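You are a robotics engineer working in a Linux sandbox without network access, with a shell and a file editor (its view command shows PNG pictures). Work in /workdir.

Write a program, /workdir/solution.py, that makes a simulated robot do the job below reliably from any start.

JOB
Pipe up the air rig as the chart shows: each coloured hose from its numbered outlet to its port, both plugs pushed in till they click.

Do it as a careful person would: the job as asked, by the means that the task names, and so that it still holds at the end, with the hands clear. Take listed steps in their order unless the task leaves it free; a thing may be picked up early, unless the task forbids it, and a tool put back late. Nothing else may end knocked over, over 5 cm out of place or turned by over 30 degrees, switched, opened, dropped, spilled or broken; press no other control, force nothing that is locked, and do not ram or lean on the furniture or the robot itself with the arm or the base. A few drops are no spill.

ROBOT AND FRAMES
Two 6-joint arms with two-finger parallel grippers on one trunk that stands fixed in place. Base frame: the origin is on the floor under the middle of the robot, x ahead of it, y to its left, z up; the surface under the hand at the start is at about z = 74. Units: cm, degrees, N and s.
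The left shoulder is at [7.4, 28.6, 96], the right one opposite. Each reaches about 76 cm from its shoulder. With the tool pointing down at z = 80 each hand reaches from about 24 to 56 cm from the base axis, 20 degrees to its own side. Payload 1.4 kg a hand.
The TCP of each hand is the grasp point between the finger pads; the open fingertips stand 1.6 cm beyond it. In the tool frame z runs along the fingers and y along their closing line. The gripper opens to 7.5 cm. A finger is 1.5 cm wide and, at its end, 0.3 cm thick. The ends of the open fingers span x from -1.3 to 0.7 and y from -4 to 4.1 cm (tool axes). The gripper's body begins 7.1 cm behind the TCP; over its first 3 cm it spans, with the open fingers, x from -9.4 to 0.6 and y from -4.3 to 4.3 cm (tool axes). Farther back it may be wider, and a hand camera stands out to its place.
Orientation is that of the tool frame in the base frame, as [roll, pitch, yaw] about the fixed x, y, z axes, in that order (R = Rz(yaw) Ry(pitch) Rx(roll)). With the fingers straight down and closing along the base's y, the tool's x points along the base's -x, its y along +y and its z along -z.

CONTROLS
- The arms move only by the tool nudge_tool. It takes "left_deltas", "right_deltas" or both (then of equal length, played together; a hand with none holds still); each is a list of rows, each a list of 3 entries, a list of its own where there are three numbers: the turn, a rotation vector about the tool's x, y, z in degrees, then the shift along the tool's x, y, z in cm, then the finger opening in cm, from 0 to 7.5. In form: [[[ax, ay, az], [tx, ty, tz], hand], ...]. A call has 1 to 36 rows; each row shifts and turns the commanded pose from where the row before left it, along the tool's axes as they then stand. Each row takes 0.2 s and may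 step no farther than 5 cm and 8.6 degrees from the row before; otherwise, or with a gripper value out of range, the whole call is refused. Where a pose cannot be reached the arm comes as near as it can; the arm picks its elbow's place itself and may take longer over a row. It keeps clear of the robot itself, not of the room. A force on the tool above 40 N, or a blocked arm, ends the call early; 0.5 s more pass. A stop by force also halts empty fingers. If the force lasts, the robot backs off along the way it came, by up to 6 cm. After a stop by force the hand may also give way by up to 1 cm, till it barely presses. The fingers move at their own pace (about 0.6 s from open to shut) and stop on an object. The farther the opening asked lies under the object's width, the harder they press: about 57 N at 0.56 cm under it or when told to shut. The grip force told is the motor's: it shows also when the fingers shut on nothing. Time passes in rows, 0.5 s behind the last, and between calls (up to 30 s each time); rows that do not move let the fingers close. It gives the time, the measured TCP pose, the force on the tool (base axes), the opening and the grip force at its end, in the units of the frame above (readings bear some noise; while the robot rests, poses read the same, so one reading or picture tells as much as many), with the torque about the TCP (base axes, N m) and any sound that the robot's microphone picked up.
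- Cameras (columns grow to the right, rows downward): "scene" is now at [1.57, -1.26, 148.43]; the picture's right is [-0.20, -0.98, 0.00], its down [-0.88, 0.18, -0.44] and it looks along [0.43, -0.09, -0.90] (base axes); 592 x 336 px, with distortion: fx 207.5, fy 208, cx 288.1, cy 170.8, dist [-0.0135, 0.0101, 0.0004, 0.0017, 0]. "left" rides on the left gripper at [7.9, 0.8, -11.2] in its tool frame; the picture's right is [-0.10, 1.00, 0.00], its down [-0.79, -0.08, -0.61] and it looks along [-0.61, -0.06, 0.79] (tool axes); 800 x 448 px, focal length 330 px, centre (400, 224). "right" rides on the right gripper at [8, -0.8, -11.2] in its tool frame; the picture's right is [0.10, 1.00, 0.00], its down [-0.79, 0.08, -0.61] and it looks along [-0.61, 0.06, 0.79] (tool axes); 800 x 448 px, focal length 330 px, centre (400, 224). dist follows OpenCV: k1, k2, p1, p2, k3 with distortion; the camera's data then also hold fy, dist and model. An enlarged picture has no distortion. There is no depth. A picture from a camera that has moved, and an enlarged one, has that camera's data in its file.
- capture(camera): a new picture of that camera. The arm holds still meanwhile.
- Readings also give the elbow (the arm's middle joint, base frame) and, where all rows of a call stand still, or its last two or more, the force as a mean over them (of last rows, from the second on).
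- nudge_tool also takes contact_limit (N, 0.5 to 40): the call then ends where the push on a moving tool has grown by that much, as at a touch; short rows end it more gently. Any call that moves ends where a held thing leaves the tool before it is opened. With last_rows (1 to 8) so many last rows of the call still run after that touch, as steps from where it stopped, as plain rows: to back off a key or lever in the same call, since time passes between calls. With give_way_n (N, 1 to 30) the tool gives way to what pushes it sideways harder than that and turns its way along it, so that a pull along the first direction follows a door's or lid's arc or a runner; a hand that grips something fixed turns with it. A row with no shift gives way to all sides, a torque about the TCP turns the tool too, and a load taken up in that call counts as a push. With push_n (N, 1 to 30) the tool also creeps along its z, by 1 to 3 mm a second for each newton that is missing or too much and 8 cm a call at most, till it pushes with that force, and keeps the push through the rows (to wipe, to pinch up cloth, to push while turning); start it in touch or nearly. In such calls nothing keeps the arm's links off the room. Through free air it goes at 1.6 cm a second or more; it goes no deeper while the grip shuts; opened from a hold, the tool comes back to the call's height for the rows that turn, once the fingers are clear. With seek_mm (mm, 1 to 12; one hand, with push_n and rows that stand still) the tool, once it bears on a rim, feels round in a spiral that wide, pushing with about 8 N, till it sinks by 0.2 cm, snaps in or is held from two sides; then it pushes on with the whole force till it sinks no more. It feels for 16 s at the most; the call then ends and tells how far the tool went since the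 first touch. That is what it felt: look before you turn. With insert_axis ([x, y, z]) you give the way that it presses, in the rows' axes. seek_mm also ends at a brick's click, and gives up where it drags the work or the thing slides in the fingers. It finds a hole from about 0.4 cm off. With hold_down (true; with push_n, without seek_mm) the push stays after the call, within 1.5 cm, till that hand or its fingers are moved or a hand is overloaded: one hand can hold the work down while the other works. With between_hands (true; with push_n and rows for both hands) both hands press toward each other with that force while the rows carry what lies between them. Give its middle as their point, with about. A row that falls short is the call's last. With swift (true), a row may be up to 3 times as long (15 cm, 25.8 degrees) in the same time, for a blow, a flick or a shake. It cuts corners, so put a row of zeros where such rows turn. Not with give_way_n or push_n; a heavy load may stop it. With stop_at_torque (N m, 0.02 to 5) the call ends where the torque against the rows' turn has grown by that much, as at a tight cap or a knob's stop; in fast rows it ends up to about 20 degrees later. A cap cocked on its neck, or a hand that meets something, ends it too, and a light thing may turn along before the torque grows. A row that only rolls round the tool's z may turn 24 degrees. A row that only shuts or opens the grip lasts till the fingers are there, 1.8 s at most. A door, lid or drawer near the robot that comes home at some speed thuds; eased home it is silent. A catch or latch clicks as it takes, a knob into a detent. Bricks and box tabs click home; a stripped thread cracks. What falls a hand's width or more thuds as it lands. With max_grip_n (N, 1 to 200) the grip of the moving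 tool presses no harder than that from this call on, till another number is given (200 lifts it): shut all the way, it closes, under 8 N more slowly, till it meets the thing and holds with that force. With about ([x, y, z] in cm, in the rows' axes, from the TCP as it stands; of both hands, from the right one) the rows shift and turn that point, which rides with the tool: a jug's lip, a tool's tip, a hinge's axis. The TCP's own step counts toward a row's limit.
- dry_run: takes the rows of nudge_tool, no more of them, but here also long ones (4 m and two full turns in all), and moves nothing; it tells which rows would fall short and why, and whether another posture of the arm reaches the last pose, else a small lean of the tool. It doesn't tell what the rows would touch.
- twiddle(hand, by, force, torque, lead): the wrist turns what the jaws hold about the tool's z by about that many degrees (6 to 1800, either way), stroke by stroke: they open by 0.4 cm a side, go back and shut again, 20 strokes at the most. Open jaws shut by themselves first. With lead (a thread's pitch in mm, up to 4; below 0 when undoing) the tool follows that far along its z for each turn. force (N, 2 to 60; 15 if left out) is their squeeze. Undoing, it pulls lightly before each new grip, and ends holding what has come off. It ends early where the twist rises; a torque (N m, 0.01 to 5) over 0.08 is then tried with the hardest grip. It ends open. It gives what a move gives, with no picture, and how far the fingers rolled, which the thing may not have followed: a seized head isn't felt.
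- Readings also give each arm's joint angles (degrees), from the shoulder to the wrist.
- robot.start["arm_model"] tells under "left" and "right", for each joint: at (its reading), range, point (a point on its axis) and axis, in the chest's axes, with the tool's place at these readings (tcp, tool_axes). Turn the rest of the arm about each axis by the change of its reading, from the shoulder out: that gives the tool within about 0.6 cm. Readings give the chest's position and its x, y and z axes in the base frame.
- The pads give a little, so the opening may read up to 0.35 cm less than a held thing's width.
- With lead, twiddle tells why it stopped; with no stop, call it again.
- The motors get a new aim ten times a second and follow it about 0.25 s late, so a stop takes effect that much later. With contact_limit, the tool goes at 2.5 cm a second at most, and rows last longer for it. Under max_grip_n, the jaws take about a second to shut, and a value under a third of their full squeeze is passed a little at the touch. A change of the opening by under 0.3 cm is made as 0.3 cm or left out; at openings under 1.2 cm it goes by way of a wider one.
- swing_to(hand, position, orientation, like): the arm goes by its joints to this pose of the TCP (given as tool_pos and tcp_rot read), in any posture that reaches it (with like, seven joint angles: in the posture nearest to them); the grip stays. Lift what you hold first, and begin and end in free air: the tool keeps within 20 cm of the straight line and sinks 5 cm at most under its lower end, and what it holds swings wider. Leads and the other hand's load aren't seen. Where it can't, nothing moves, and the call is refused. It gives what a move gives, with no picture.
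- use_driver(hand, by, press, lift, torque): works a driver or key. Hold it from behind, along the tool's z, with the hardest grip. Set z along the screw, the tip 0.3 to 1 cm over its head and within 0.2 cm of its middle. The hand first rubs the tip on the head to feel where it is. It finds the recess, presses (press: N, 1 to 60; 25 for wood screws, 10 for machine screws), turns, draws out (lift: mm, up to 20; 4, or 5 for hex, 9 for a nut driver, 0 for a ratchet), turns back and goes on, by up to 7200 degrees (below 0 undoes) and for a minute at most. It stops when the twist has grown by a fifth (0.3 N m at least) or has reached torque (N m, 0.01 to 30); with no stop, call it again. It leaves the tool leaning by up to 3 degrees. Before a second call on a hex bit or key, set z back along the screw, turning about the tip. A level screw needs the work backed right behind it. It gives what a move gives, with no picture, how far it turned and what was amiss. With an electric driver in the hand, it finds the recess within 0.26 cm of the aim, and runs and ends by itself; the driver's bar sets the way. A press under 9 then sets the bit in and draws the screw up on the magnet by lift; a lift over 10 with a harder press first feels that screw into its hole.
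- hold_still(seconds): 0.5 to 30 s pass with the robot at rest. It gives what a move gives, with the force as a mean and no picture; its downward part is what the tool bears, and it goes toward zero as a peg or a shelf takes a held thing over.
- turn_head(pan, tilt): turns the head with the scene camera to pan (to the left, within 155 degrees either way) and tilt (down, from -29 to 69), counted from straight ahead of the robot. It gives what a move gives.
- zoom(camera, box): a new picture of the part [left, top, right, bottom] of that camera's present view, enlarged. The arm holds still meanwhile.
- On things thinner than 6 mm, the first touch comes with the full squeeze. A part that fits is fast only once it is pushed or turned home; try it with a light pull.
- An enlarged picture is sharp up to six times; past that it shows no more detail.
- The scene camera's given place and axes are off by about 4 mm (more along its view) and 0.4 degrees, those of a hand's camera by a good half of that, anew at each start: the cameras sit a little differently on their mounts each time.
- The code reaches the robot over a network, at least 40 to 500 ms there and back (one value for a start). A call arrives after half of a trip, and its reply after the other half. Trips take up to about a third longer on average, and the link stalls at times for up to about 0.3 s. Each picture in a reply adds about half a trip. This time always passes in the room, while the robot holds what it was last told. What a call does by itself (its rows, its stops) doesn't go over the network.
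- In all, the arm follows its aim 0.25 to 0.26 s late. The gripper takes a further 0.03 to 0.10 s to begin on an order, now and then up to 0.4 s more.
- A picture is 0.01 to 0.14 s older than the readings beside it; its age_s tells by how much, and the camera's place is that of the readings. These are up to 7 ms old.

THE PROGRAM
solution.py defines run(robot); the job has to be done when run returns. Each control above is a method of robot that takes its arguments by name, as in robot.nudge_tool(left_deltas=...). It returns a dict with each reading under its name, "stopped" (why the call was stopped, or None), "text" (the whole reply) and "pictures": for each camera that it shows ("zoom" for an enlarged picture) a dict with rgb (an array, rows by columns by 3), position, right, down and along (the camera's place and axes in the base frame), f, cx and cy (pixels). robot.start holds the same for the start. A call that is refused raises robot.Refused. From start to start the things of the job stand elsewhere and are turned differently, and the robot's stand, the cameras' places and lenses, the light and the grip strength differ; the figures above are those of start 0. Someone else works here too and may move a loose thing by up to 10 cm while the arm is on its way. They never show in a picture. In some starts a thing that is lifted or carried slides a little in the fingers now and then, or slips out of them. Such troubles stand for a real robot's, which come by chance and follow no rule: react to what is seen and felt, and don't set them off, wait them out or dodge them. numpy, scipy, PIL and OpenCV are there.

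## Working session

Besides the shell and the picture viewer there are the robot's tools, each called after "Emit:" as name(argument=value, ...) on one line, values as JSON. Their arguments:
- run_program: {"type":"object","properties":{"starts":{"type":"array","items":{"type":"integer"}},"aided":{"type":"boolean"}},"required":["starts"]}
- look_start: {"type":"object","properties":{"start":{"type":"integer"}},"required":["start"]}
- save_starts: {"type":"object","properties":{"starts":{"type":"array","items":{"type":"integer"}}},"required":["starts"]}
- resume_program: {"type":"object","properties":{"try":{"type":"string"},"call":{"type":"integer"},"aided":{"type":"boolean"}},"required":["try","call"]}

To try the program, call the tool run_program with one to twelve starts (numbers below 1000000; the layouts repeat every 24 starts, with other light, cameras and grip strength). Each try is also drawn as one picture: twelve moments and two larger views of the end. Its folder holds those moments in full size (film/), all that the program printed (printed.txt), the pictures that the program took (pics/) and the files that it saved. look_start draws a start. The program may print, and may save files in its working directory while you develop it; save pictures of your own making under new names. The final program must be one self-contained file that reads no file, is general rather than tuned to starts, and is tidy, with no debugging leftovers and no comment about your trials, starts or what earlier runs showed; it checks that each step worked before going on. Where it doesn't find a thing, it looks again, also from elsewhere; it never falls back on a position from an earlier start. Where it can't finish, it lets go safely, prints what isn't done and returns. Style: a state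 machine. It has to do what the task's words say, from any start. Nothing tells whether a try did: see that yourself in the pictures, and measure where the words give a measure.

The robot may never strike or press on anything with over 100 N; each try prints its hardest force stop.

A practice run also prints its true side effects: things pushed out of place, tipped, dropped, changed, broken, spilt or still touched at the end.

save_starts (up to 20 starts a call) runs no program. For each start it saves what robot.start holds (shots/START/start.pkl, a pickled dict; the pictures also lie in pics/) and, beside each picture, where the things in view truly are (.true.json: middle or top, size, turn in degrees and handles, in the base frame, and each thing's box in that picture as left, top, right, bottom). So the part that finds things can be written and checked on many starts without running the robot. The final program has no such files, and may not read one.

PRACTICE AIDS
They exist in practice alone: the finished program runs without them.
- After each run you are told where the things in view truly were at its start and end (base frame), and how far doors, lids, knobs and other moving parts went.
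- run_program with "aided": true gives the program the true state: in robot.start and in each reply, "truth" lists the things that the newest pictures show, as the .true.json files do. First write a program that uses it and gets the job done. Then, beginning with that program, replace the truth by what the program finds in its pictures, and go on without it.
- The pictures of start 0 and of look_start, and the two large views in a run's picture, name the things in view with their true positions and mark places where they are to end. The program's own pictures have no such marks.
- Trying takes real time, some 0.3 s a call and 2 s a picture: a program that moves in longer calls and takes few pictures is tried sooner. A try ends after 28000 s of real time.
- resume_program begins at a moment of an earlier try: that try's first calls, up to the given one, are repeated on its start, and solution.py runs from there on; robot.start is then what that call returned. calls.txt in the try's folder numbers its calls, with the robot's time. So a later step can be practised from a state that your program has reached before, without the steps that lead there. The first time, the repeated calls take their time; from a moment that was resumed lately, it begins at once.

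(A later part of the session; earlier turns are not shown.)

```bash
cd /workdir && cp -r src src_ctx6 && wc -l src/*.py && cat src/10_core.py src/20_rig.py
```

```text
  341 src/10_core.py
  212 src/20_rig.py
   80 src/25_chart.py
  153 src/30_plug.py
  290 src/40_bench.py
  130 src/50_hand.py
  184 src/60_plan.py
  394 src/70_job.py
 1784 total
"""Pipes up the air rig as its chart shows.

Units are cm, degrees and N; places are in the base frame unless said otherwise.
"""
import itertools
from collections import Counter, namedtuple

import cv2
import numpy as np
from scipy.optimize import linear_sum_assignment
from scipy.spatial.transform import Rotation

TABLE = 74.0
BENCH_TINT = np.array([1.05, 1.02, 0.93])
UP = np.array([0.0, 0.0, 1.0])
SIDES = {"left": 1, "right": -1}


class Trouble(Exception):
    """A step did not work; the state machine decides how to go on."""


# ---------------------------------------------------------------- geometry

def turn(vector):
    """The rotation matrix of a rotation vector in degrees."""
    return cv2.Rodrigues(np.radians(np.asarray(vector, float)))[0]


def turn_vector(matrix):
    return Rotation.from_matrix(matrix).as_rotvec(degrees=True)


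def unit(vector):
    return vector / (np.linalg.norm(vector, axis=-1, keepdims=True) + 1e-12)


def wrap(angle):
    return (angle + 180.0) % 360.0 - 180.0


def level(heading):
    """The level unit vector with this heading."""
    return np.array([np.cos(np.radians(heading)), np.sin(np.radians(heading)), 0.0])


def heading_of(vector):
    return np.degrees(np.arctan2(vector[1], vector[0]))


def frame(heading, pitch=0.0):
    """Axes whose x has this heading and rises by this pitch."""
    return turn([0, 0, heading]) @ turn([0, -pitch, 0])


def hand_axes(heading, tilt):
    """Tool axes with the fingers down, leaning forward by tilt, and the camera behind."""
    return frame(heading, tilt) @ np.diag([-1.0, 1.0, -1.0])


def poses_between(start, end, step, angle):
    """Evenly spaced poses after start, up to and with end."""
    swing = turn_vector(start[1].T @ end[1])
    shift = end[0] - start[0]
    count = max(1, int(np.ceil(max(np.linalg.norm(shift) / step, np.linalg.norm(swing) / angle))))
    return [(start[0] + shift * k / count, start[1] @ turn(swing * k / count)) for k in range(1, count + 1)]


class Chain:
    """The kinematics of one arm."""
    JOINTS = [0, 1, 3, 4, 5, 6]

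    def __init__(self, start, side):
        model = start["arm_model"][side]
        chest = np.array(start["chest position"], float)
        self.side = side
        self.at = np.array(model["at"], float)[self.JOINTS]
        self.range = np.array(model["range"], float)[self.JOINTS]
        self.axes = unit(np.array(model["axis"], float)[self.JOINTS])
        self.points = np.array(model["point"], float)[self.JOINTS] + chest
        self.tcp = np.array(model["tcp"], float) + chest
        self.tool = Rotation.from_matrix(np.array(model["tool_axes"], float).T).as_matrix()

    def links(self, q):
        """The tool's place and axes, and every joint's axis and a point on it."""
        rotation, shift = np.eye(3), np.zeros(3)
        axes, points = np.empty((6, 3)), np.empty((6, 3))
        for j in range(6):
            axes[j], points[j] = rotation @ self.axes[j], rotation @ self.points[j] + shift
            rotation = rotation @ turn(self.axes[j] * (q[j] - self.at[j]))
            shift = points[j] - rotation @ self.points[j]
        return rotation @ self.tcp + shift, rotation @ self.tool, axes, points

    def pose(self, q):
        return self.links(q)[:2]

    def solve(self, pose, seed=None, margin=0.0):
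        """The joint angles of a pose, or None where the arm does not reach it."""
        if seed is None:
            swing = -SIDES[self.side] * heading_of(pose[0] - self.points[0])
            seed = [swing, 45, 90, 40, 90, swing]
        q = np.array(seed, float)
        for _ in range(25):
            place, rotation, axes, points = self.links(q)
            error = np.r_[pose[0] - place, 20 * np.radians(turn_vector(pose[1] @ rotation.T))]
            if np.abs(error).max() < 1e-3:
                inside = (q >= self.range[:, 0] + margin) & (q <= self.range[:, 1] - margin)
                return q if inside.all() else None
            jacobian = np.vstack([np.cross(axes, place - points).T, 20 * axes.T])
            change = np.linalg.solve(jacobian.T @ jacobian + 1e-3 * np.eye(6), jacobian.T @ error)
            q += np.degrees(change) * min(1.0, 0.35 / np.abs(change).max())
        return None


# ---------------------------------------------------------------- arms

class Arm:
    """One arm: its calibration, its last command, and moves that allow for joint friction."""
    STIFFNESS = np.array([80.0, 80.0, 70.0, 10.0, 10.0, 10.0])  # N m per radian
    BACKLASH = np.array([0.16, 0.0, 0.0, 0.0, 0.17, 0.0])  # either way, in the joints that bear no weight

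    def __init__(self, robot, side):
        self.robot, self.side = robot, side
        self.chain = Chain(robot.start, side)
        self.offset = np.zeros(6)  # true joint angles less read ones
        self.mount = np.zeros(6)  # true camera turn and shift against the given ones
        self.base = np.zeros(3)  # true place of the whole arm against the given one
        self.q = np.array(robot.start[side + "_joint angles"], float)[Chain.JOINTS]
        self.opening = 7.5
        self.gains = np.ones(3)  # take the colour cast out of its pictures
        self.other = None
        self.adrift = False  # whether a stop has moved the commanded pose
        self.read(robot.start)
        self.aim = self.read_pose

    def read(self, reply, via=()):
        """Takes the readings of a reply, after a move by way of these joint angles."""
        self.reply = reply
        place, angles = reply[self.side + "_tool_pos"], reply[self.side + "_tcp_rot"]
        self.read_pose = np.array(place, float), Rotation.from_euler("xyz", angles, degrees=True).as_matrix()
        rough = np.array(reply[self.side + "_joint angles"], float)[Chain.JOINTS]
        fine = self.chain.solve(self.read_pose, rough, margin=-5)
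        for motors in [*via, rough if fine is None or np.abs(fine - rough).max() > 0.5 else fine]:
            self.q = np.clip(self.q, motors - self.BACKLASH, motors + self.BACKLASH)
        self.width = reply[self.side + "_width"]
        self.force = np.array(reply[self.side + "_wrist_force"], float)

    def links(self, q):
        """The tool's true place and axes, and the joints' axes and places, at these joint readings."""
        place, tool, axes, points = self.chain.links(q + self.offset)
        return place + self.base, tool, axes, points + self.base

    @property
    def pose(self):
        return self.links(self.q)[:2]

    def reaches(self, pose, elbow=30.0):
        """Whether the arm takes this pose with room to spare in every joint and its elbow bent."""
        q = self.chain.solve((pose[0] - self.base, pose[1]), margin=6.0)
        return q is not None and q[2] > elbow

    def joints_for(self, pose):
        """The joint readings at which the tool truly has this pose."""
        for seed in (self.q + self.offset, None):
            q = self.chain.solve((pose[0] - self.base, pose[1]), seed)
            if q is not None:
                return q - self.offset
        raise Trouble("a pose is out of reach")

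    def strain(self, q, point, force):
        """How far the commands must lead the joints for a point of the tool to push with a force."""
        place, tool, axes, points = self.links(q)
        return np.degrees(np.cross(axes, (place + tool @ point - points) / 100) @ force / self.STIFFNESS)

    def anchor(self):
        """After a stop of either arm, which shifts the commands of both, commands the pose where this one stands."""
        if self.adrift:
            self.aim = self.read_pose
            try:
                self.read(self.robot.swing_to(
                    hand=self.side, position=list(self.reply[self.side + "_tool_pos"]),
                    orientation=list(self.reply[self.side + "_tcp_rot"]), like=list(self.reply[self.side + "_joint angles"])))
            except self.robot.Refused:
                return
            self.adrift = bool(self.reply["stopped"])

    def play(self, commands, opening=None, still=2, via=(), **options):
        """Runs through joint commands; gives the reason of a stop, or None."""
        self.anchor()
        if opening is not None:
            self.opening = opening
        steps, last = [], self.aim
        for q in commands:
            steps += poses_between(last, self.chain.pose(q), 4.9, 8.5)
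            last = steps[-1]
        steps += [last] * still
        for first in range(0, len(steps), 36):
            rows = []
            for place, axes in steps[first:first + 36]:
                rows.append([turn_vector(self.aim[1].T @ axes).tolist(),
                             (self.aim[1].T @ (place - self.aim[0])).tolist(), float(self.opening)])
                self.aim = place, axes
            self.read(self.robot.nudge_tool(**{self.side + "_deltas": rows}, **options), via)
            self.adrift = "out of reach" in self.reply["text"]
            if self.reply["stopped"]:
                self.aim = self.read_pose
                self.adrift = self.other.adrift = True
                return self.reply["stopped"]
        return None

    @property
    def command(self):
        """The joint angles that the motors were last told."""
        q = self.chain.solve(self.aim, self.q, -10)
        return self.q if q is None else q

    def lag(self, q):
        """How far friction and play keep each joint behind a moving command; the shoulder's grows with its load."""
        span = np.linalg.norm((self.chain.pose(q)[0] - self.chain.points[0])[:2])
        return np.array([0.38, 0.027 * span, 0.8, 0.85, 0.7, 0.5]) + self.BACKLASH

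    def move(self, *poses, opening=None, step=3.5):
        """Goes through the poses, along straight lines where the joints allow it."""
        path = [self.q]
        for pose in poses:
            first, last, start = path[-1], self.joints_for(pose), self.links(path[-1])[:2]
            count = len(poses_between(start, pose, step, 2 * step))
            for share in np.arange(1, count + 1) / count:
                blend = first + share * (last - first) + self.offset
                place = start[0] + share * (pose[0] - start[0]) - self.base
                straight = self.chain.solve((place, self.chain.pose(blend)[1]), blend)
                path.append((blend if straight is None else straight) - self.offset)
        commands = [q + 0.85 * self.lag(q) * np.clip((q - before) / 0.2, -1, 1) for before, q in zip(path, path[1:])]
        stopped = self.play(commands, opening, via=path[1:-1])
        if stopped:
            raise Trouble("a move was stopped: " + stopped)

    def settle(self, pose, point=np.zeros(3), within=0.08, tries=5):
        """Creeps on until a point of the tool is where the pose puts it; gives the error left."""
        for attempt in range(tries + 1):
            place, axes = self.pose
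            error = np.linalg.norm(place + axes @ point - pose[0] - pose[1] @ point)
            if attempt == tries or (error < within and np.linalg.norm(turn_vector(axes.T @ pose[1])) < 0.8):
                return error
            command, way, lag = self.command, self.joints_for(pose) - self.q, self.lag(self.q)
            lead = np.maximum((command - self.q) * np.sign(way), 0.8 * lag)
            moving = np.abs(way) > [0.04, 0.04, 0.05, 0.1, 0.1, 0.2]
            goal = np.where(moving, self.q + 0.9 * way + np.sign(way) * np.minimum(lead, 2.2 * lag), command)
            stopped = self.play([(command + goal) / 2, goal], still=3)
            if stopped:
                raise Trouble("a move was stopped: " + stopped)

    def stroke(self, start, end, last_push=0.0):
        """Goes to one pose and from there in a slow run to another. Every joint is kept moving
        all through the run, so that friction leaves the same error each time."""
        goal = self.joints_for(end)
        way = goal - self.joints_for(start)
        sign = np.where(way < 0, -1.0, 1.0)
        way, lead = sign * np.maximum(np.abs(way), 0.6), sign * self.lag(goal)
        run = [goal + lead - share * way for share in np.linspace(1, 0, 7)]
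        stopped = self.play([goal - way - lead] * 4 + run + [run[-1] + last_push / 2, run[-1] + last_push], via=[goal - way])
        if stopped:
            raise Trouble("a move was stopped: " + stopped)

    def look(self, box=None):
        """A picture from this hand's camera, enlarged if a box is given."""
        if box is None:
            return View(self, self.robot.capture(camera=self.side)["pictures"][self.side])
        return View(self, self.robot.zoom(camera=self.side, box=[int(round(b)) for b in box])["pictures"]["zoom"])


class View:
    """A picture from a hand camera, placed by the arm's present calibration."""

    def __init__(self, arm, picture):
        self.arm, self.q, self.opening = arm, arm.q.copy(), arm.width
        self.rgb = np.ascontiguousarray(picture["rgb"], np.uint8)
        self.smooth = self.labels = self.rig_labels = None
        self.f, self.centre = float(picture["f"]), np.array([picture["cx"], picture["cy"]], float) - 0.5
        place, axes = arm.read_pose
        given = Rotation.from_matrix(np.array([picture[k] for k in ("right", "down", "along")], float).T)
        self.given = axes.T @ (np.array(picture["position"], float) - place), axes.T @ given.as_matrix()
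        self.slack = np.zeros(6)  # this picture's own share of the joint errors
        self.place_camera()

    def place_camera(self):
        self.tool = self.arm.links(self.q + self.slack)[:2]
        self.position = self.tool[0] + self.tool[1] @ (self.given[0] + self.given[1] @ self.arm.mount[3:])
        self.axes = self.tool[1] @ self.given[1] @ turn(self.arm.mount[:3])

    @property
    def colours(self):
        """The picture from 0 to 1, without its colour cast and with less grain."""
        if self.smooth is None:
            self.smooth = cv2.GaussianBlur(np.float32(self.rgb * self.arm.gains / 255), (0, 0), 0.6)
        return self.smooth

    def sample(self, pixels, picture=None):
        """The picture's values at a two-dimensional array of pixels."""
        picture = self.colours if picture is None else picture
        return cv2.remap(picture, np.float32(pixels), None, cv2.INTER_LINEAR, borderMode=cv2.BORDER_REPLICATE)

    def balance(self):
        """Sets the camera's gains by the bench top, which fills the near half of this picture."""
        bench = np.median(self.rgb[:170, 100:700].reshape(-1, 3), axis=0)
        self.arm.gains = BENCH_TINT * bench.mean() / bench
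        self.smooth = None

    def slopes(self, points):
        """How the pixels of points change with the arm's offsets, mount and base, and with the points."""
        local = (points - self.position) @ self.axes
        by_local = np.zeros((len(points), 2, 3))
        by_local[:, 0, 0] = by_local[:, 1, 1] = self.f / local[:, 2]
        by_local[:, :, 2] = -self.f * local[:, :2] / local[:, 2:] ** 2
        by_point = by_local @ self.axes.T
        _, _, axes, pivots = self.arm.links(self.q)
        axes, pivots = np.vstack([axes, self.axes.T]), np.vstack([pivots, [self.position] * 3])
        swings = np.cross(axes, points[:, None] - pivots) * np.pi / 180
        shifts = np.broadcast_to(np.vstack([self.axes.T, np.eye(3)]), (len(points), 6, 3))
        return -np.einsum("nij,nkj->nik", by_point, np.hstack([swings, shifts])).reshape(-1, 15), by_point

    def depth(self, points):
        return (points - self.position) @ self.axes[:, 2]

    def project(self, points):
        local = (points - self.position) @ self.axes
        return self.f * local[..., :2] / np.maximum(local[..., 2:], 0.5) + self.centre

    def rays(self, pixels):
        flat = (np.asarray(pixels, float) - self.centre) / self.f
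        return np.concatenate([flat, np.ones_like(flat[..., :1])], axis=-1) @ self.axes.T

    def on_level(self, pixels, height):
        """Where the rays of pixels meet a level plane."""
        rays = self.rays(pixels)
        return self.position + rays * (height - self.position[2]) / np.minimum(rays[..., 2:], -1e-3)

    def holds(self, pixels, border=0):
        size = np.array(self.rgb.shape[1::-1])
        return ((pixels >= border) & (pixels <= size - 1 - border)).all(axis=-1)


# ---------------------------------------------------------------- the rig

class Rig:
    """The rig's place, and the calibration of both arms on the blue rings of its sockets."""
    SOCKETS = {"LID UP": 18.2, "LID DOWN": 13.2, "1": 7.6, "2": 3.8, "3": 0.0, "4": -3.8, "5": -7.6,
               "CLAMP SHUT": -13.8, "SWING OVER": -20.4, "SWING HOME": -25.4}  # leftward from outlet 3
    HEIGHT = TABLE + 3.55
    # how far an arm may be off: its joints, its camera's turn and shift, its base
    PRIOR = np.r_[[0.5, 0.5, 0.5, 2.5, 2.0, 2.5], [0.22] * 3, [0.15, 0.15, 0.45], [0.8, 0.3, 0.2]]
    SLACK = np.array([0.15, 0.08, 0.08, 0.15, 0.15, 0.15])  # and each joint in one picture
    FINGERTIPS = np.array([[0.57, -3.9, 1.27], [0.57, 3.9, 1.27]])  # as measure_fingertips sees them, tool axes

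    def __init__(self, arms):
        self.arms = arms
        self.place = None  # x, y and heading at the ring of outlet 3
        self.sightings = []  # (view, socket names, pixels)
        self.fingertips = []  # (view, pixels)

    @property
    def axes(self):
        """Into the face, to the left and up."""
        return frame(self.place[2])

    def point(self, local):
        return np.array([self.place[0], self.place[1], self.HEIGHT]) + np.asarray(local, float) @ self.axes.T

    def local(self, points):
        return (points - self.point([0, 0, 0])) @ self.axes

    def socket(self, name):
        return self.point([0, self.SOCKETS[name], 0])

    def find(self, view):
        """Adds a view whose rings alone tell which socket is which; says whether they do."""
        pixels = ring_blobs(view)
        names = self.name_rings(view.on_level(pixels, self.HEIGHT)) if len(pixels) >= 6 else {}
        if not names:
            return False
        pixels = pixels[list(names.values())]
        if self.place is None:
            offsets = np.array([self.SOCKETS[name] for name in names])
            x, y, _ = view.on_level(pixels, self.HEIGHT).mean(axis=0)
            self.place = np.array([x, y - offsets.mean(), 0.0])
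        self.sightings.append((view, list(names), pixels))
        self.calibrate()
        self.sightings.pop()
        return self.add(view, reach=1.0)

    def name_rings(self, points):
        """Socket names for ring places, by their spacing; nothing unless one naming is clearly best."""
        offsets = np.array(list(self.SOCKETS.values()))
        namings = {}
        for i, j in itertools.permutations(range(len(points)), 2):
            line = points[i] - points[j]
            length = np.linalg.norm(line)
            if length < 8 or abs(heading_of(line) - 90) > 35:
                continue
            along, beside = (points - points[j]) @ line / length, np.cross(points - points[j], line)[:, 2] / length
            for a, b in itertools.combinations(offsets, 2):
                if 0.75 < length / (a - b) < 1.33:
                    miss = np.hypot(along * (a - b) / length + b - offsets[:, None], beside)
                    pairs = tuple((s, miss[s].argmin()) for s in np.flatnonzero(miss.min(axis=1) < 0.5))
                    namings[pairs] = len(pairs)
        best = max(namings, key=namings.get, default=())
        rival = max((n for pairs, n in namings.items() if len(set(pairs) & set(best)) < 2), default=0)
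        if len(best) < 6 or rival >= len(best):
            return {}
        return {list(self.SOCKETS)[s]: i for s, i in best}

    def add(self, view, names=SOCKETS, reach=0.6):
        """Measures the rings near where they are expected, and calibrates anew."""
        view.place_camera()
        seen = {name: self.measure_ring(view, name, reach) for name in names}
        seen = {name: pixel for name, pixel in seen.items() if pixel is not None}
        if len(seen) < 2:
            return False
        self.sightings.append((view, list(seen), np.array(list(seen.values()))))
        self.calibrate()
        good = [name for name in seen if np.linalg.norm(view.project(self.socket(name)) - seen[name]) < 1.2]
        if len(good) < len(seen):
            self.sightings.pop()
            if len(good) >= 2:
                self.sightings.append((view, good, np.array([seen[name] for name in good])))
            self.calibrate()
        return len(good) >= 2

    def face_patch(self, view, name, half, cell, picture=None):
        """The picture of the face round a socket as seen from straight ahead, or None."""
        ticks = np.arange(-round(half / cell), round(half / cell) + 1) * cell
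        left, up = np.meshgrid(ticks, ticks)
        pixels = view.project(self.point(np.dstack([0 * left, left + self.SOCKETS[name], up])))
        if not view.holds(pixels[len(ticks) // 2, len(ticks) // 2], 8):
            return None
        return view.sample(pixels, picture)

    def measure_ring(self, view, name, reach):
        """The pixel of a ring's middle, or None where it is not plainly seen."""
        cell = 0.04
        sight = self.socket(name) - view.position
        distance = np.linalg.norm(sight)
        if distance > 55 or sight @ self.axes[:, 0] < 0.45 * distance:
            return None
        patch = self.face_patch(view, name, 1.2 + reach, cell)
        if patch is None:
            return None
        radius = np.hypot(*np.mgrid[-30:31, -30:31]) * cell
        blur = 0.9 * distance / view.f / cell
        ring = cv2.GaussianBlur(np.float32((radius > 0.75) & (radius < 1.0)), (0, 0), blur)
        score = cv2.matchTemplate(np.clip(blueness(patch), 0, 0.4), ring, cv2.TM_CCOEFF_NORMED)
        peak = peak_of(score)
        if peak is None or score.max() < 0.75:
            return None
        left, up = (peak - (len(score) - 1) / 2) * cell
        return view.project(self.point([0, left + self.SOCKETS[name], up]))

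    def measure_fingertips(self, views):
        """Finds the open fingers' ends in views of one camera; they tell how it sits on the hand."""
        view = views[0]
        light = np.max([other.colours.max(axis=2) for other in views], axis=0)
        pixels, expected = [], view.project(view.tool[0] + self.FINGERTIPS @ view.tool[1].T)
        for pixel in np.int32(expected):
            (left, top), (right, bottom) = pixel - 28, pixel + 28
            window = cv2.resize(light[top:bottom, left:right], None, fx=4, fy=4, interpolation=cv2.INTER_CUBIC)
            dark, bright = np.percentile(window, [3, 70])
            _, blobs, stats, _ = cv2.connectedComponentsWithStats(np.uint8(window < (dark + bright) / 2))
            finger = np.argwhere(blobs == 1 + stats[1:, cv2.CC_STAT_AREA].argmax())
            if dark > 0.6 * bright or finger[0, 0] == 0:
                return False
            pixels.append((finger[:960, ::-1].mean(axis=0) + 0.5) / 4 - 0.5 + [left, top])
        if abs(np.diff(pixels - expected, axis=0)[0, 1]) > 4:
            return False
        self.fingertips.append((view, np.array(pixels)))
        return True

    def calibrate(self):
        """Fits the rig's place and the errors of both arms to all the rings and fingertips seen."""
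        arms = list(self.arms.values())
        prior = np.r_[self.PRIOR, self.PRIOR, 100.0, 100.0, 10.0]
        for _ in range(4):
            state = np.concatenate([np.r_[arm.offset, arm.mount, arm.base] for arm in arms] + [self.place])
            normal = np.diag(prior ** -2.0)
            pull = -normal @ np.r_[state[:30], 0, 0, state[32]]
            for view, pixels in self.fingertips:
                view.place_camera()
                points = view.tool[0] + self.FINGERTIPS @ view.tool[1].T
                slopes = np.zeros((4, 33))
                slopes[:, 15 * arms.index(view.arm) + 6:][:, :6] = view.slopes(points)[0][:, 6:12]
                normal += slopes.T @ slopes / 0.7 ** 2
                pull += slopes.T @ (pixels - view.project(points)).ravel() / 0.7 ** 2
            for view, names, pixels in self.sightings:
                points = np.array([self.socket(name) for name in names])
                view.slack = np.zeros(6)
                view.place_camera()
                miss = (pixels - view.project(points)).ravel()
                by_arm, by_point = view.slopes(points)
                slopes = np.zeros((len(miss), 33))
                slopes[:, 15 * arms.index(view.arm):][:, :15] = by_arm
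                slopes[:, 30:32] = by_point[:, :, :2].reshape(-1, 2)
                swing = np.cross(UP, points - self.point([0, 0, 0])) * np.pi / 180
                slopes[:, 32] = np.einsum("nij,nj->ni", by_point, swing).ravel()
                by_slack = by_arm[:, :6] * self.SLACK
                loose = by_slack @ by_slack.T
                noise = np.full(len(miss), 0.25 ** 2)
                left_over = noise * np.linalg.solve(loose + np.diag(noise), miss)
                weight = np.linalg.inv(loose + np.diag(noise + left_over ** 2))
                normal += slopes.T @ weight @ slopes
                pull += slopes.T @ weight @ miss
                view.slack = self.SLACK * (by_slack.T @ weight @ miss)
            change = np.linalg.solve(normal, pull)
            state += change
            for arm, errors in zip(arms, state[:30].reshape(2, 15)):
                arm.offset, arm.mount, arm.base = np.split(errors, [6, 12])
            self.place = state[30:]
            if np.abs(change).max() < 0.02:
                break
        for view, _, _ in self.sightings:
            view.place_camera()


def blueness(rgb):
    return (rgb[..., 2] - rgb[..., 0]) / (rgb[..., 2] + rgb[..., 0] + 0.1)


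def peak_of(score):
    """The column and row of a map's highest point, or None where that is at its edge."""
    row, column = np.unravel_index(score.argmax(), score.shape)
    if not (0 < row < score.shape[0] - 1 and 0 < column < score.shape[1] - 1):
        return None
    lines = score[row, column - 1:column + 2], score[row - 1:row + 2, column]
    return np.array([column, row]) + [(a - c) / (2 * (a - 2 * b + c) - 1e-9) for a, b, c in lines]


def ring_blobs(view):
    """The pixels of all blue rings in a picture."""
    blue = cv2.resize(blueness(view.colours), None, fx=3, fy=3, interpolation=cv2.INTER_CUBIC)
    found = []
    for threshold in (0.08, 0.13, 0.19):
        contours, nesting = cv2.findContours(np.uint8(blue > threshold), cv2.RETR_CCOMP, cv2.CHAIN_APPROX_NONE)
        for index, inner in enumerate(contours):
            parent = nesting[0][index][3]
            if parent < 0 or len(inner) < 20:
                continue
            outer = contours[parent]
            middle, size, _ = cv2.fitEllipse(outer)
            pixel = (np.array(middle) + 0.5) / 3 - 0.5
            area = cv2.contourArea(outer)
            if (abs(area / (np.pi / 4 * size[0] * size[1] + 1) - 1) < 0.05 and cv2.contourArea(inner) > 0.15 * area
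                    and all(np.linalg.norm(pixel - other) > 4 for other in found)):
                found.append(pixel)
    return np.array(found).reshape(-1, 2)
```

```bash
cd /workdir && cat src/50_hand.py src/60_plan.py
```

```text
# ---------------------------------------------------------------- handling

GRIP = np.array([-0.45, 0.0, 1.33])  # where the middle of a held sleeve lies, tool axes
FINGER_END = box((-0.7, 0.4), (0,), (1.55,))
PLUG_TILTS = (30.0, 35.0, 39.0)  # the hand leans so much on a plug that is to go in
HOSE_SQUEEZE = 4.0  # so lightly held, a hose slips before it pulls a plug out
SET_BACK = 0.15  # a sleeve is taken so far behind its middle, which keeps the fingers off the rig
TOUCH = -0.2  # aimed so low, the fingertips rest lightly on the bench
DROOP = 0.13  # a held plug's tip is aimed so much above the middle of a socket
CARRY = TABLE + 9.5
DRAG = TABLE + 5.5  # a hose is drawn along at this height
NEAR_EDGE = -27.0  # nothing is laid down farther in front of the rig
LANE = -8.0  # the hand crosses the bench at least this far in front of the rig
KEEP_OUT = RIG_PARTS + [box((12, 40), (-26, 32), (-4, 30))]  # with the chart, rig axes
HAND_ZOOM = (290, 140, 510, 263)  # the part of a picture with the held plug and the socket ahead of it


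def grip_pose(place, heading, tilt, gap=0.0):
    """The pose in which the fingers stand on both sides of a place, with a gap above the bench."""
    axes = hand_axes(heading, tilt)
    x, y, _ = place - axes @ GRIP
    return np.array([x, y, TABLE + gap - (FINGER_END @ axes[2]).min()]), axes


def shifted(pose, by):
    return pose[0] + by, pose[1]


def hand_points(opening):
    """Points all over the gripper and its camera, tool axes."""
    parts = gripper_parts(opening) + [box((0, 9.8), (-3, 3), (-15, -9.8))]
    shares = np.linspace(0, 1, 7)[:, None]
    return np.vstack([a + shares * (b - a) for part in parts for a, b in itertools.combinations(part, 2)])


HAND_POINTS = hand_points(2.6)


def hand_fits(rig, pose, margin=0.3):
    """Whether the hand in this pose is clear of the rig, the chart and the robot's stand."""
    points = pose[0] + HAND_POINTS @ pose[1].T
    local = rig.local(points)
    for part in KEEP_OUT:
        if ((local > part.min(axis=0) - margin) & (local < part.max(axis=0) + margin)).all(axis=1).any():
            return False
    return not ((points[:, 0] < 15.7 + 2 * margin) & (points[:, 2] < 92)).any()


def can_take(arm, rig, place, heading, tilt):
    pose = grip_pose(place, heading, tilt)
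    return arm.reaches(pose) and hand_fits(rig, pose)


def straddle(bench, room, place, heading, radius):
    """How the fingertips best come down on both sides of a thing: their middle, their opening and their clearance."""
    gaps, half = np.arange(0.85, -0.2, -0.1), 0.17
    sides = []
    for side in (1, -1):
        marks = box((-1.3, -0.5, 0.3), side * (radius + gaps + half), (0,)) @ frame(heading).T
        clear = np.minimum(room[bench.cells(place + marks)].reshape(3, -1).min(axis=0) - half, gaps)
        sides.append((radius + gaps[clear.argmax()], clear.max()))
    (left, right), clearances = np.transpose(sides)
    return place + (left - right) / 2 * level(heading + 90), max(left + right, 1.3), clearances.min()


def within_reach(arm, pose):
    """This pose, or the nearest one that the arm reaches: toward its shoulder, or with the hand turned."""
    inward = unit((arm.chain.points[0] - pose[0]) * [1, 1, 0])
    changes = itertools.product(range(20), (0, -10, 10, -30, 30, -60, 60))
    for step, swing in sorted(changes, key=lambda change: change[0] + abs(change[1])):
        near = pose[0] + step * inward, turn(swing * UP) @ pose[1]
        if arm.reaches(near, elbow=20):
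            return near
    raise Trouble("a pose is out of reach")


def route(arm, rig, start, end, height=None):
    """The poses from one to another: up, back to the lane in front of the rig, along it, in and down."""
    legs = []
    for place, axes in (start, end):
        depth = rig.local(place)[0]
        high = np.array([place[0], place[1], max(place[2], height or (CARRY if depth < -1 else CARRY + 4.5))])
        legs.append([within_reach(arm, (spot, axes)) for spot in (high, high - max(depth - LANE, 0) * rig.axes[:, 0])])
    poses = [start] + legs[0] + legs[1][::-1] + [end]
    return [b for a, b in zip(poses, poses[1:])
            if b is end or np.linalg.norm(a[0] - b[0]) > 0.3 or not np.allclose(a[1], b[1])]


def placing(held, place, axes):
    """The tool's pose that brings a held plug (given in tool axes) to a place, with these axes."""
    tool = axes @ held.axes.T
    return place - tool @ held.place, tool


def fit_held(view, held):
    """The pose of the plug between the fingers, in tool axes. One picture hardly tells
    how far off the plug is, so its sleeve is taken to be as high in the fingers as before."""
    place, tool = view.tool
    guess = Plug(held.colour, place + tool @ held.place, tool @ held.axes)
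    plug = fit_plug([view], guess, [0.4, 0.05, 0.03, 3.0, 0.8])
    return Plug(held.colour, (plug.place - place) @ tool, tool.T @ plug.axes, plug.score)


def find_hole(view, rig, name, held):
    """The middle of a socket as this view places it, seen between the fingers and over the held plug."""
    cell, half, reach = 0.02, 1.1, 0.6
    shown = np.ones(view.rgb.shape[:2], np.float32)
    for part in gripper_parts(view.opening - 0.1):
        paint(shown, view, view.tool[0] + part @ view.tool[1].T, 0, 3)
    hide_plug(shown, view, Plug(held.colour, view.tool[0] + view.tool[1] @ held.place, view.tool[1] @ held.axes), 0, 0.1)
    patch, shown = rig.face_patch(view, name, half + reach, cell), rig.face_patch(view, name, half + reach, cell, shown)
    if patch is None:
        return None, 0.0
    radius = np.hypot(*np.mgrid[-55:56, -55:56]) * cell
    layers = [(patch.mean(axis=2), np.interp(radius, [0.33, 0.39, 0.47], [0, 0.7, 1]), radius < 0.7),
              (blueness(patch), np.interp(radius, [0.72, 0.78, 0.97, 1.03], [0, 1, 1, 0]), (radius > 0.5) & (radius < half))]
    score = 0
    for picture, pattern, window in layers:
        def total(a, b):
            return cv2.matchTemplate(np.float32(shown * a), np.float32(window * b), cv2.TM_CCORR)
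        count, of_picture, of_pattern = total(1, 1) + 1, total(picture, 1), total(1, pattern)
        spread = (total(picture ** 2, 1) - of_picture ** 2 / count) * (total(1, pattern ** 2) - of_pattern ** 2 / count)
        score += (total(picture, pattern) - of_picture * of_pattern / count) / np.sqrt(np.maximum(spread, 1.0)) / 2
    peak = peak_of(score)
    if peak is None:
        return None, 0.0
    left, up = (peak - (len(score) - 1) / 2) * cell
    return rig.point([0, left + rig.SOCKETS[name], up]), score.max()


# ---------------------------------------------------------------- planning

BAND = 3.2  # a plug this near to the side of a socket would end under that socket's hose
SPACING = 5.5  # between plugs that are laid aside
SPAN = 28.0  # a plug may lie this far from the socket of its hose's other end
SPRING = 55.0  # and left to itself, it points so many degrees forward of the line from there
TACTICS = ((False, 0.3), (False, -0.3), (True, 0.2), (False, -1.0), (True, -0.2))  # by the hose or not; least clearance

Grasp = namedtuple("Grasp", "place heading tilt opening by_hose")
Move = namedtuple("Move", "arm plug grasp socket spot")  # into a socket, or to a place and heading on the bench


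def socket_pose(rig, name):
    """The hand's pose on a plug that is in a socket."""
    return grip_pose(rig.socket(name) - SEATED * rig.axes[:, 0], rig.place[2], PLUG_TILTS[0], Rig.HEIGHT - TABLE - 0.5)


def arms_for(rig, name):
    """The arms that reach a socket, the nearer one first."""
    arms = sorted(rig.arms.values(), key=lambda arm: np.linalg.norm(arm.chain.points[0] - rig.socket(name)))
    return [arm for arm in arms if arm.reaches(socket_pose(rig, name))] or arms[:1]


class Planner:
    """Chooses the next move so that no plugged hose comes to lie over a loose plug."""

    def __init__(self, rig, bench, chart, filled, failures):
        self.rig, self.bench, self.chart, self.failures = rig, bench, chart, failures
        self.arms = list(rig.arms.values())
        self.across = {plug: rig.local(plug.place)[1] for plug in bench.plugs}
        self.open = {colour: [name for name in names if name not in filled] for colour, names in chart.items()}
        self.open = {colour: names for colour, names in self.open.items() if names}

    def next_move(self):
        for colour in dict.fromkeys(order[0] for order in sorted(itertools.permutations(self.open), key=self.effort)):
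            blockers = self.blockers(colour)
            move = self.lay_aside(blockers) if blockers else self.connect(colour)
            if move:
                return move
        return next(filter(None, map(self.connect, self.open)), None)

    def band(self, colours):
        """From where to where across the bench these hoses are still to lie."""
        offsets = [Rig.SOCKETS[name] for colour in colours for name in self.open[colour]]
        return min(offsets) - BAND, max(offsets) + BAND

    def blockers(self, colour):
        """The plugs of other loose hoses where this hose is to lie."""
        low, high = self.band([colour])
        return [plug for plug in self.bench.plugs
                if plug.colour != colour and low + 0.5 < self.across[plug] < high - 0.5 and self.in_front(plug)]

    def in_front(self, plug):
        return self.rig.local(plug.place)[0] < 0

    def way_aside(self, colour):
        """The side (1 for left) and the distance of the edge beyond which a hose is in no other's way."""
        low, high = self.band([other for other in self.open if other != colour])
        middle = np.mean([self.across[plug] for plug in self.bench.plugs if plug.colour == colour])
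        return (1, high) if middle > (low + high) / 2 else (-1, -low)

    def effort(self, order):
        """Ranks an order of the hoses: one that is begun comes first, and little has to be laid aside."""
        blockers = {plug for k, colour in enumerate(order) for plug in self.blockers(colour) if plug.colour in order[k:]}
        total = 0.0
        for plug in blockers:
            side, edge = self.way_aside(plug.colour)
            total += 5 + edge - side * self.across[plug]
        return len(self.open[order[0]]), round(total), [-self.band([colour])[0] for colour in order]

    def lay_aside(self, blockers):
        """Moves a hose that is in the way outward, and those beyond it as far as need be, the outermost plug first."""
        for colour in dict.fromkeys(plug.colour for plug in blockers):
            side, edge = self.way_aside(colour)
            inner = min(side * self.across[plug] for plug in self.bench.plugs if plug.colour == colour)
            plugs = [plug for plug in self.bench.plugs if side * self.across[plug] >= inner and self.in_front(plug)
                     and self.way_aside(plug.colour)[0] == side]
            goals, goal = [], edge + 0.5
            for plug in sorted(plugs, key=lambda plug: side * self.across[plug]):
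                if side * self.across[plug] < goal - 1.5:
                    goals.append((plug, goal))
                goal = max(goal, side * self.across[plug]) + SPACING
            for plug, goal in reversed(goals):
                wish, allowed = self.rig.point([-8, side * goal, 0]), side * self.bench.local[..., 1] > goal - 0.5
                for tactic in TACTICS:
                    move = self.shift(plug, self.arms, wish, allowed, *tactic)
                    if move:
                        return move
        return None

    def awkwardness(self, plug, name):
        """Ranks the ways to begin a hose: the plug that is left behind should stay well to its own side of the socket."""
        others = [self.across[other] for other in self.bench.plugs if other.colour == plug.colour and other is not plug]
        gap = (Rig.SOCKETS[name] - others[0]) * np.sign(self.across[plug] - others[0]) if others else 0.0
        return (abs(gap - 12) if gap > 5.5 else 60 - gap) + 0.2 * np.linalg.norm(plug.place - self.rig.socket(name))

    def connect(self, colour):
        """The next move of a hose toward its sockets."""
        pairs = itertools.product([plug for plug in self.bench.plugs if plug.colour == colour], self.open[colour])
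        pairs = sorted(pairs, key=lambda pair: self.awkwardness(*pair))
        pairs = [pair for k, pair in enumerate(pairs) if all(pair[0] is not plug for plug, _ in pairs[:k])]
        for (by_hose, least), (plug, name) in itertools.product(TACTICS, pairs):
            socket, arms = self.rig.socket(name), arms_for(self.rig, name)
            arms.sort(key=lambda arm: np.linalg.norm(arm.chain.points[0] - (plug.place + socket) / 2))
            grasps = [] if by_hose else list(self.plug_grasps(plug, [(0, tilt) for tilt in PLUG_TILTS], least))
            for arm, grasp in itertools.product(arms, grasps):
                if can_take(arm, self.rig, *grasp[:3]):
                    return Move(arm, plug, grasp, name, None)
            apart = np.linalg.norm(self.bench.POINTS - plug.place, axis=2)
            move = self.shift(plug, arms, plug.point(-9 if by_hose else 0), apart > (5 if by_hose else 2), by_hose, least)
            if move:
                return move
        return None

    def failed(self, place):
        return sum(np.linalg.norm((place - other)[:2]) < 1.2 for other in self.failures)

    def plug_grasps(self, plug, leans, least):
        """Grasps of a plug's sleeve with at least so much clearance, for each (turn against the plug, tilt) of the hand."""
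        if plug.score > 0 and self.failed(plug.place) < 2:
            room = self.bench.room(plug, self.bench.hose_at(plug))
            for swing, tilt in leans:
                _, opening, clearance = straddle(self.bench, room, plug.place, plug.heading + swing, SLEEVE_RADIUS)
                if clearance > least:
                    yield Grasp(plug.place, plug.heading + swing, tilt, opening, False)

    def hose_grasps(self, plug, length, least):
        """Grasps of a plug's traced hose with at least so much clearance, those nearest to the plug first."""
        for place, heading, along in self.bench.stretches(plug, length):
            room = self.bench.room(passed=self.bench.near(place - 2 * level(heading), place + 2 * level(heading), 0.55))
            for swing in (0, 180):
                _, opening, clearance = straddle(self.bench, room, place, heading + swing, HOSE_RADIUS + 0.15)
                if clearance > least and not self.failed(place):
                    yield Grasp(place, heading + swing, 15.0, opening, True)

    def shift(self, plug, takers, wish, allowed, by_hose, least):
        """A move that lays a plug near a wished place, where one of these arms can take it to plug it in."""
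        length = self.bench.trace(plug.colour, plug.point(-TAIL))
        grasps = (self.hose_grasps(plug, length, least) if by_hose
                  else self.plug_grasps(plug, itertools.product((0, 180), (*PLUG_TILTS, 10)), least))
        spots = self.spots(plug, self.bench.room(plug, self.bench.hose_at(plug) | (length < 20)), takers, wish, allowed,
                           4.0 if by_hose else 2.0)
        arms = sorted(self.arms, key=lambda arm: np.linalg.norm(arm.chain.points[0] - plug.place))
        for grasp in grasps:
            for arm in (arm for arm in arms if can_take(arm, self.rig, *grasp[:3])):
                spots, untried = itertools.tee(spots)
                for place, heading in itertools.islice(untried, 400):
                    swing = heading - plug.heading
                    spot = place + frame(swing) @ (grasp.place - plug.place), grasp.heading + swing
                    if self.rig.local(spot[0])[0] > NEAR_EDGE and can_take(arm, self.rig, *spot, grasp.tilt):
                        return Move(arm, plug, grasp, None, spot)
        return None

    def spots(self, plug, room, takers, wish, allowed, slack):
        """Free places and headings, the best first, where one of these arms could take a plug that is a bit off."""
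        bench = self.bench
        allowed = allowed & (room > 1.2) & (bench.local[..., 0] < -4 - slack)
        anchors = [self.rig.socket(name) for name in self.chart[plug.colour] if name not in self.open[plug.colour]]
        for anchor in anchors:
            allowed = allowed & bench.near(anchor, anchor, SPAN)
        for other in bench.plugs:
            if other.colour == plug.colour and other is not plug:
                allowed = allowed & ~bench.near(other.place, other.point(-6), SPACING - 1)
        places = bench.POINTS[::4, ::4][allowed[::4, ::4]]
        reach = np.min([np.linalg.norm((places - arm.chain.points[0])[:, :2], axis=1) for arm in takers], axis=0)
        places = places[reach < 62 - slack]
        options = []
        for heading in range(-90, 91, 15):
            sides = np.min([room[bench.cells(places + along * level(heading))] for along in (-1.3, 0.3)], axis=0)
            ends = np.min([room[bench.cells(places + along * level(heading))] for along in (-3, 2.8)], axis=0)
            cost = np.linalg.norm((places - wish)[:, :2], axis=1) + abs(wrap(heading - plug.heading)) / 15 + abs(heading) / 20
            for anchor in anchors:
                chord = heading_of((places - anchor + 4 * self.rig.axes[:, 0]).T)
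                cost += np.abs(heading - chord + np.sign(chord) * SPRING) / 3
            cost += 8 * np.maximum(3.3 - sides, 0) + 4 * np.maximum(2.0 - ends, 0)
            options += [(cost[k], k, heading) for k in np.flatnonzero((sides > 2.0) & (ends > 0.6))]
        for _, k, heading in sorted(options)[:2500]:
            for arm in takers:
                outward = unit((places[k] - arm.chain.points[0]) * [1, 1, 0])
                if all(can_take(arm, self.rig, places[k] + slack * outward, heading + swing, PLUG_TILTS[0]) for swing in (-12, 12)):
                    yield places[k], heading
                    break
```

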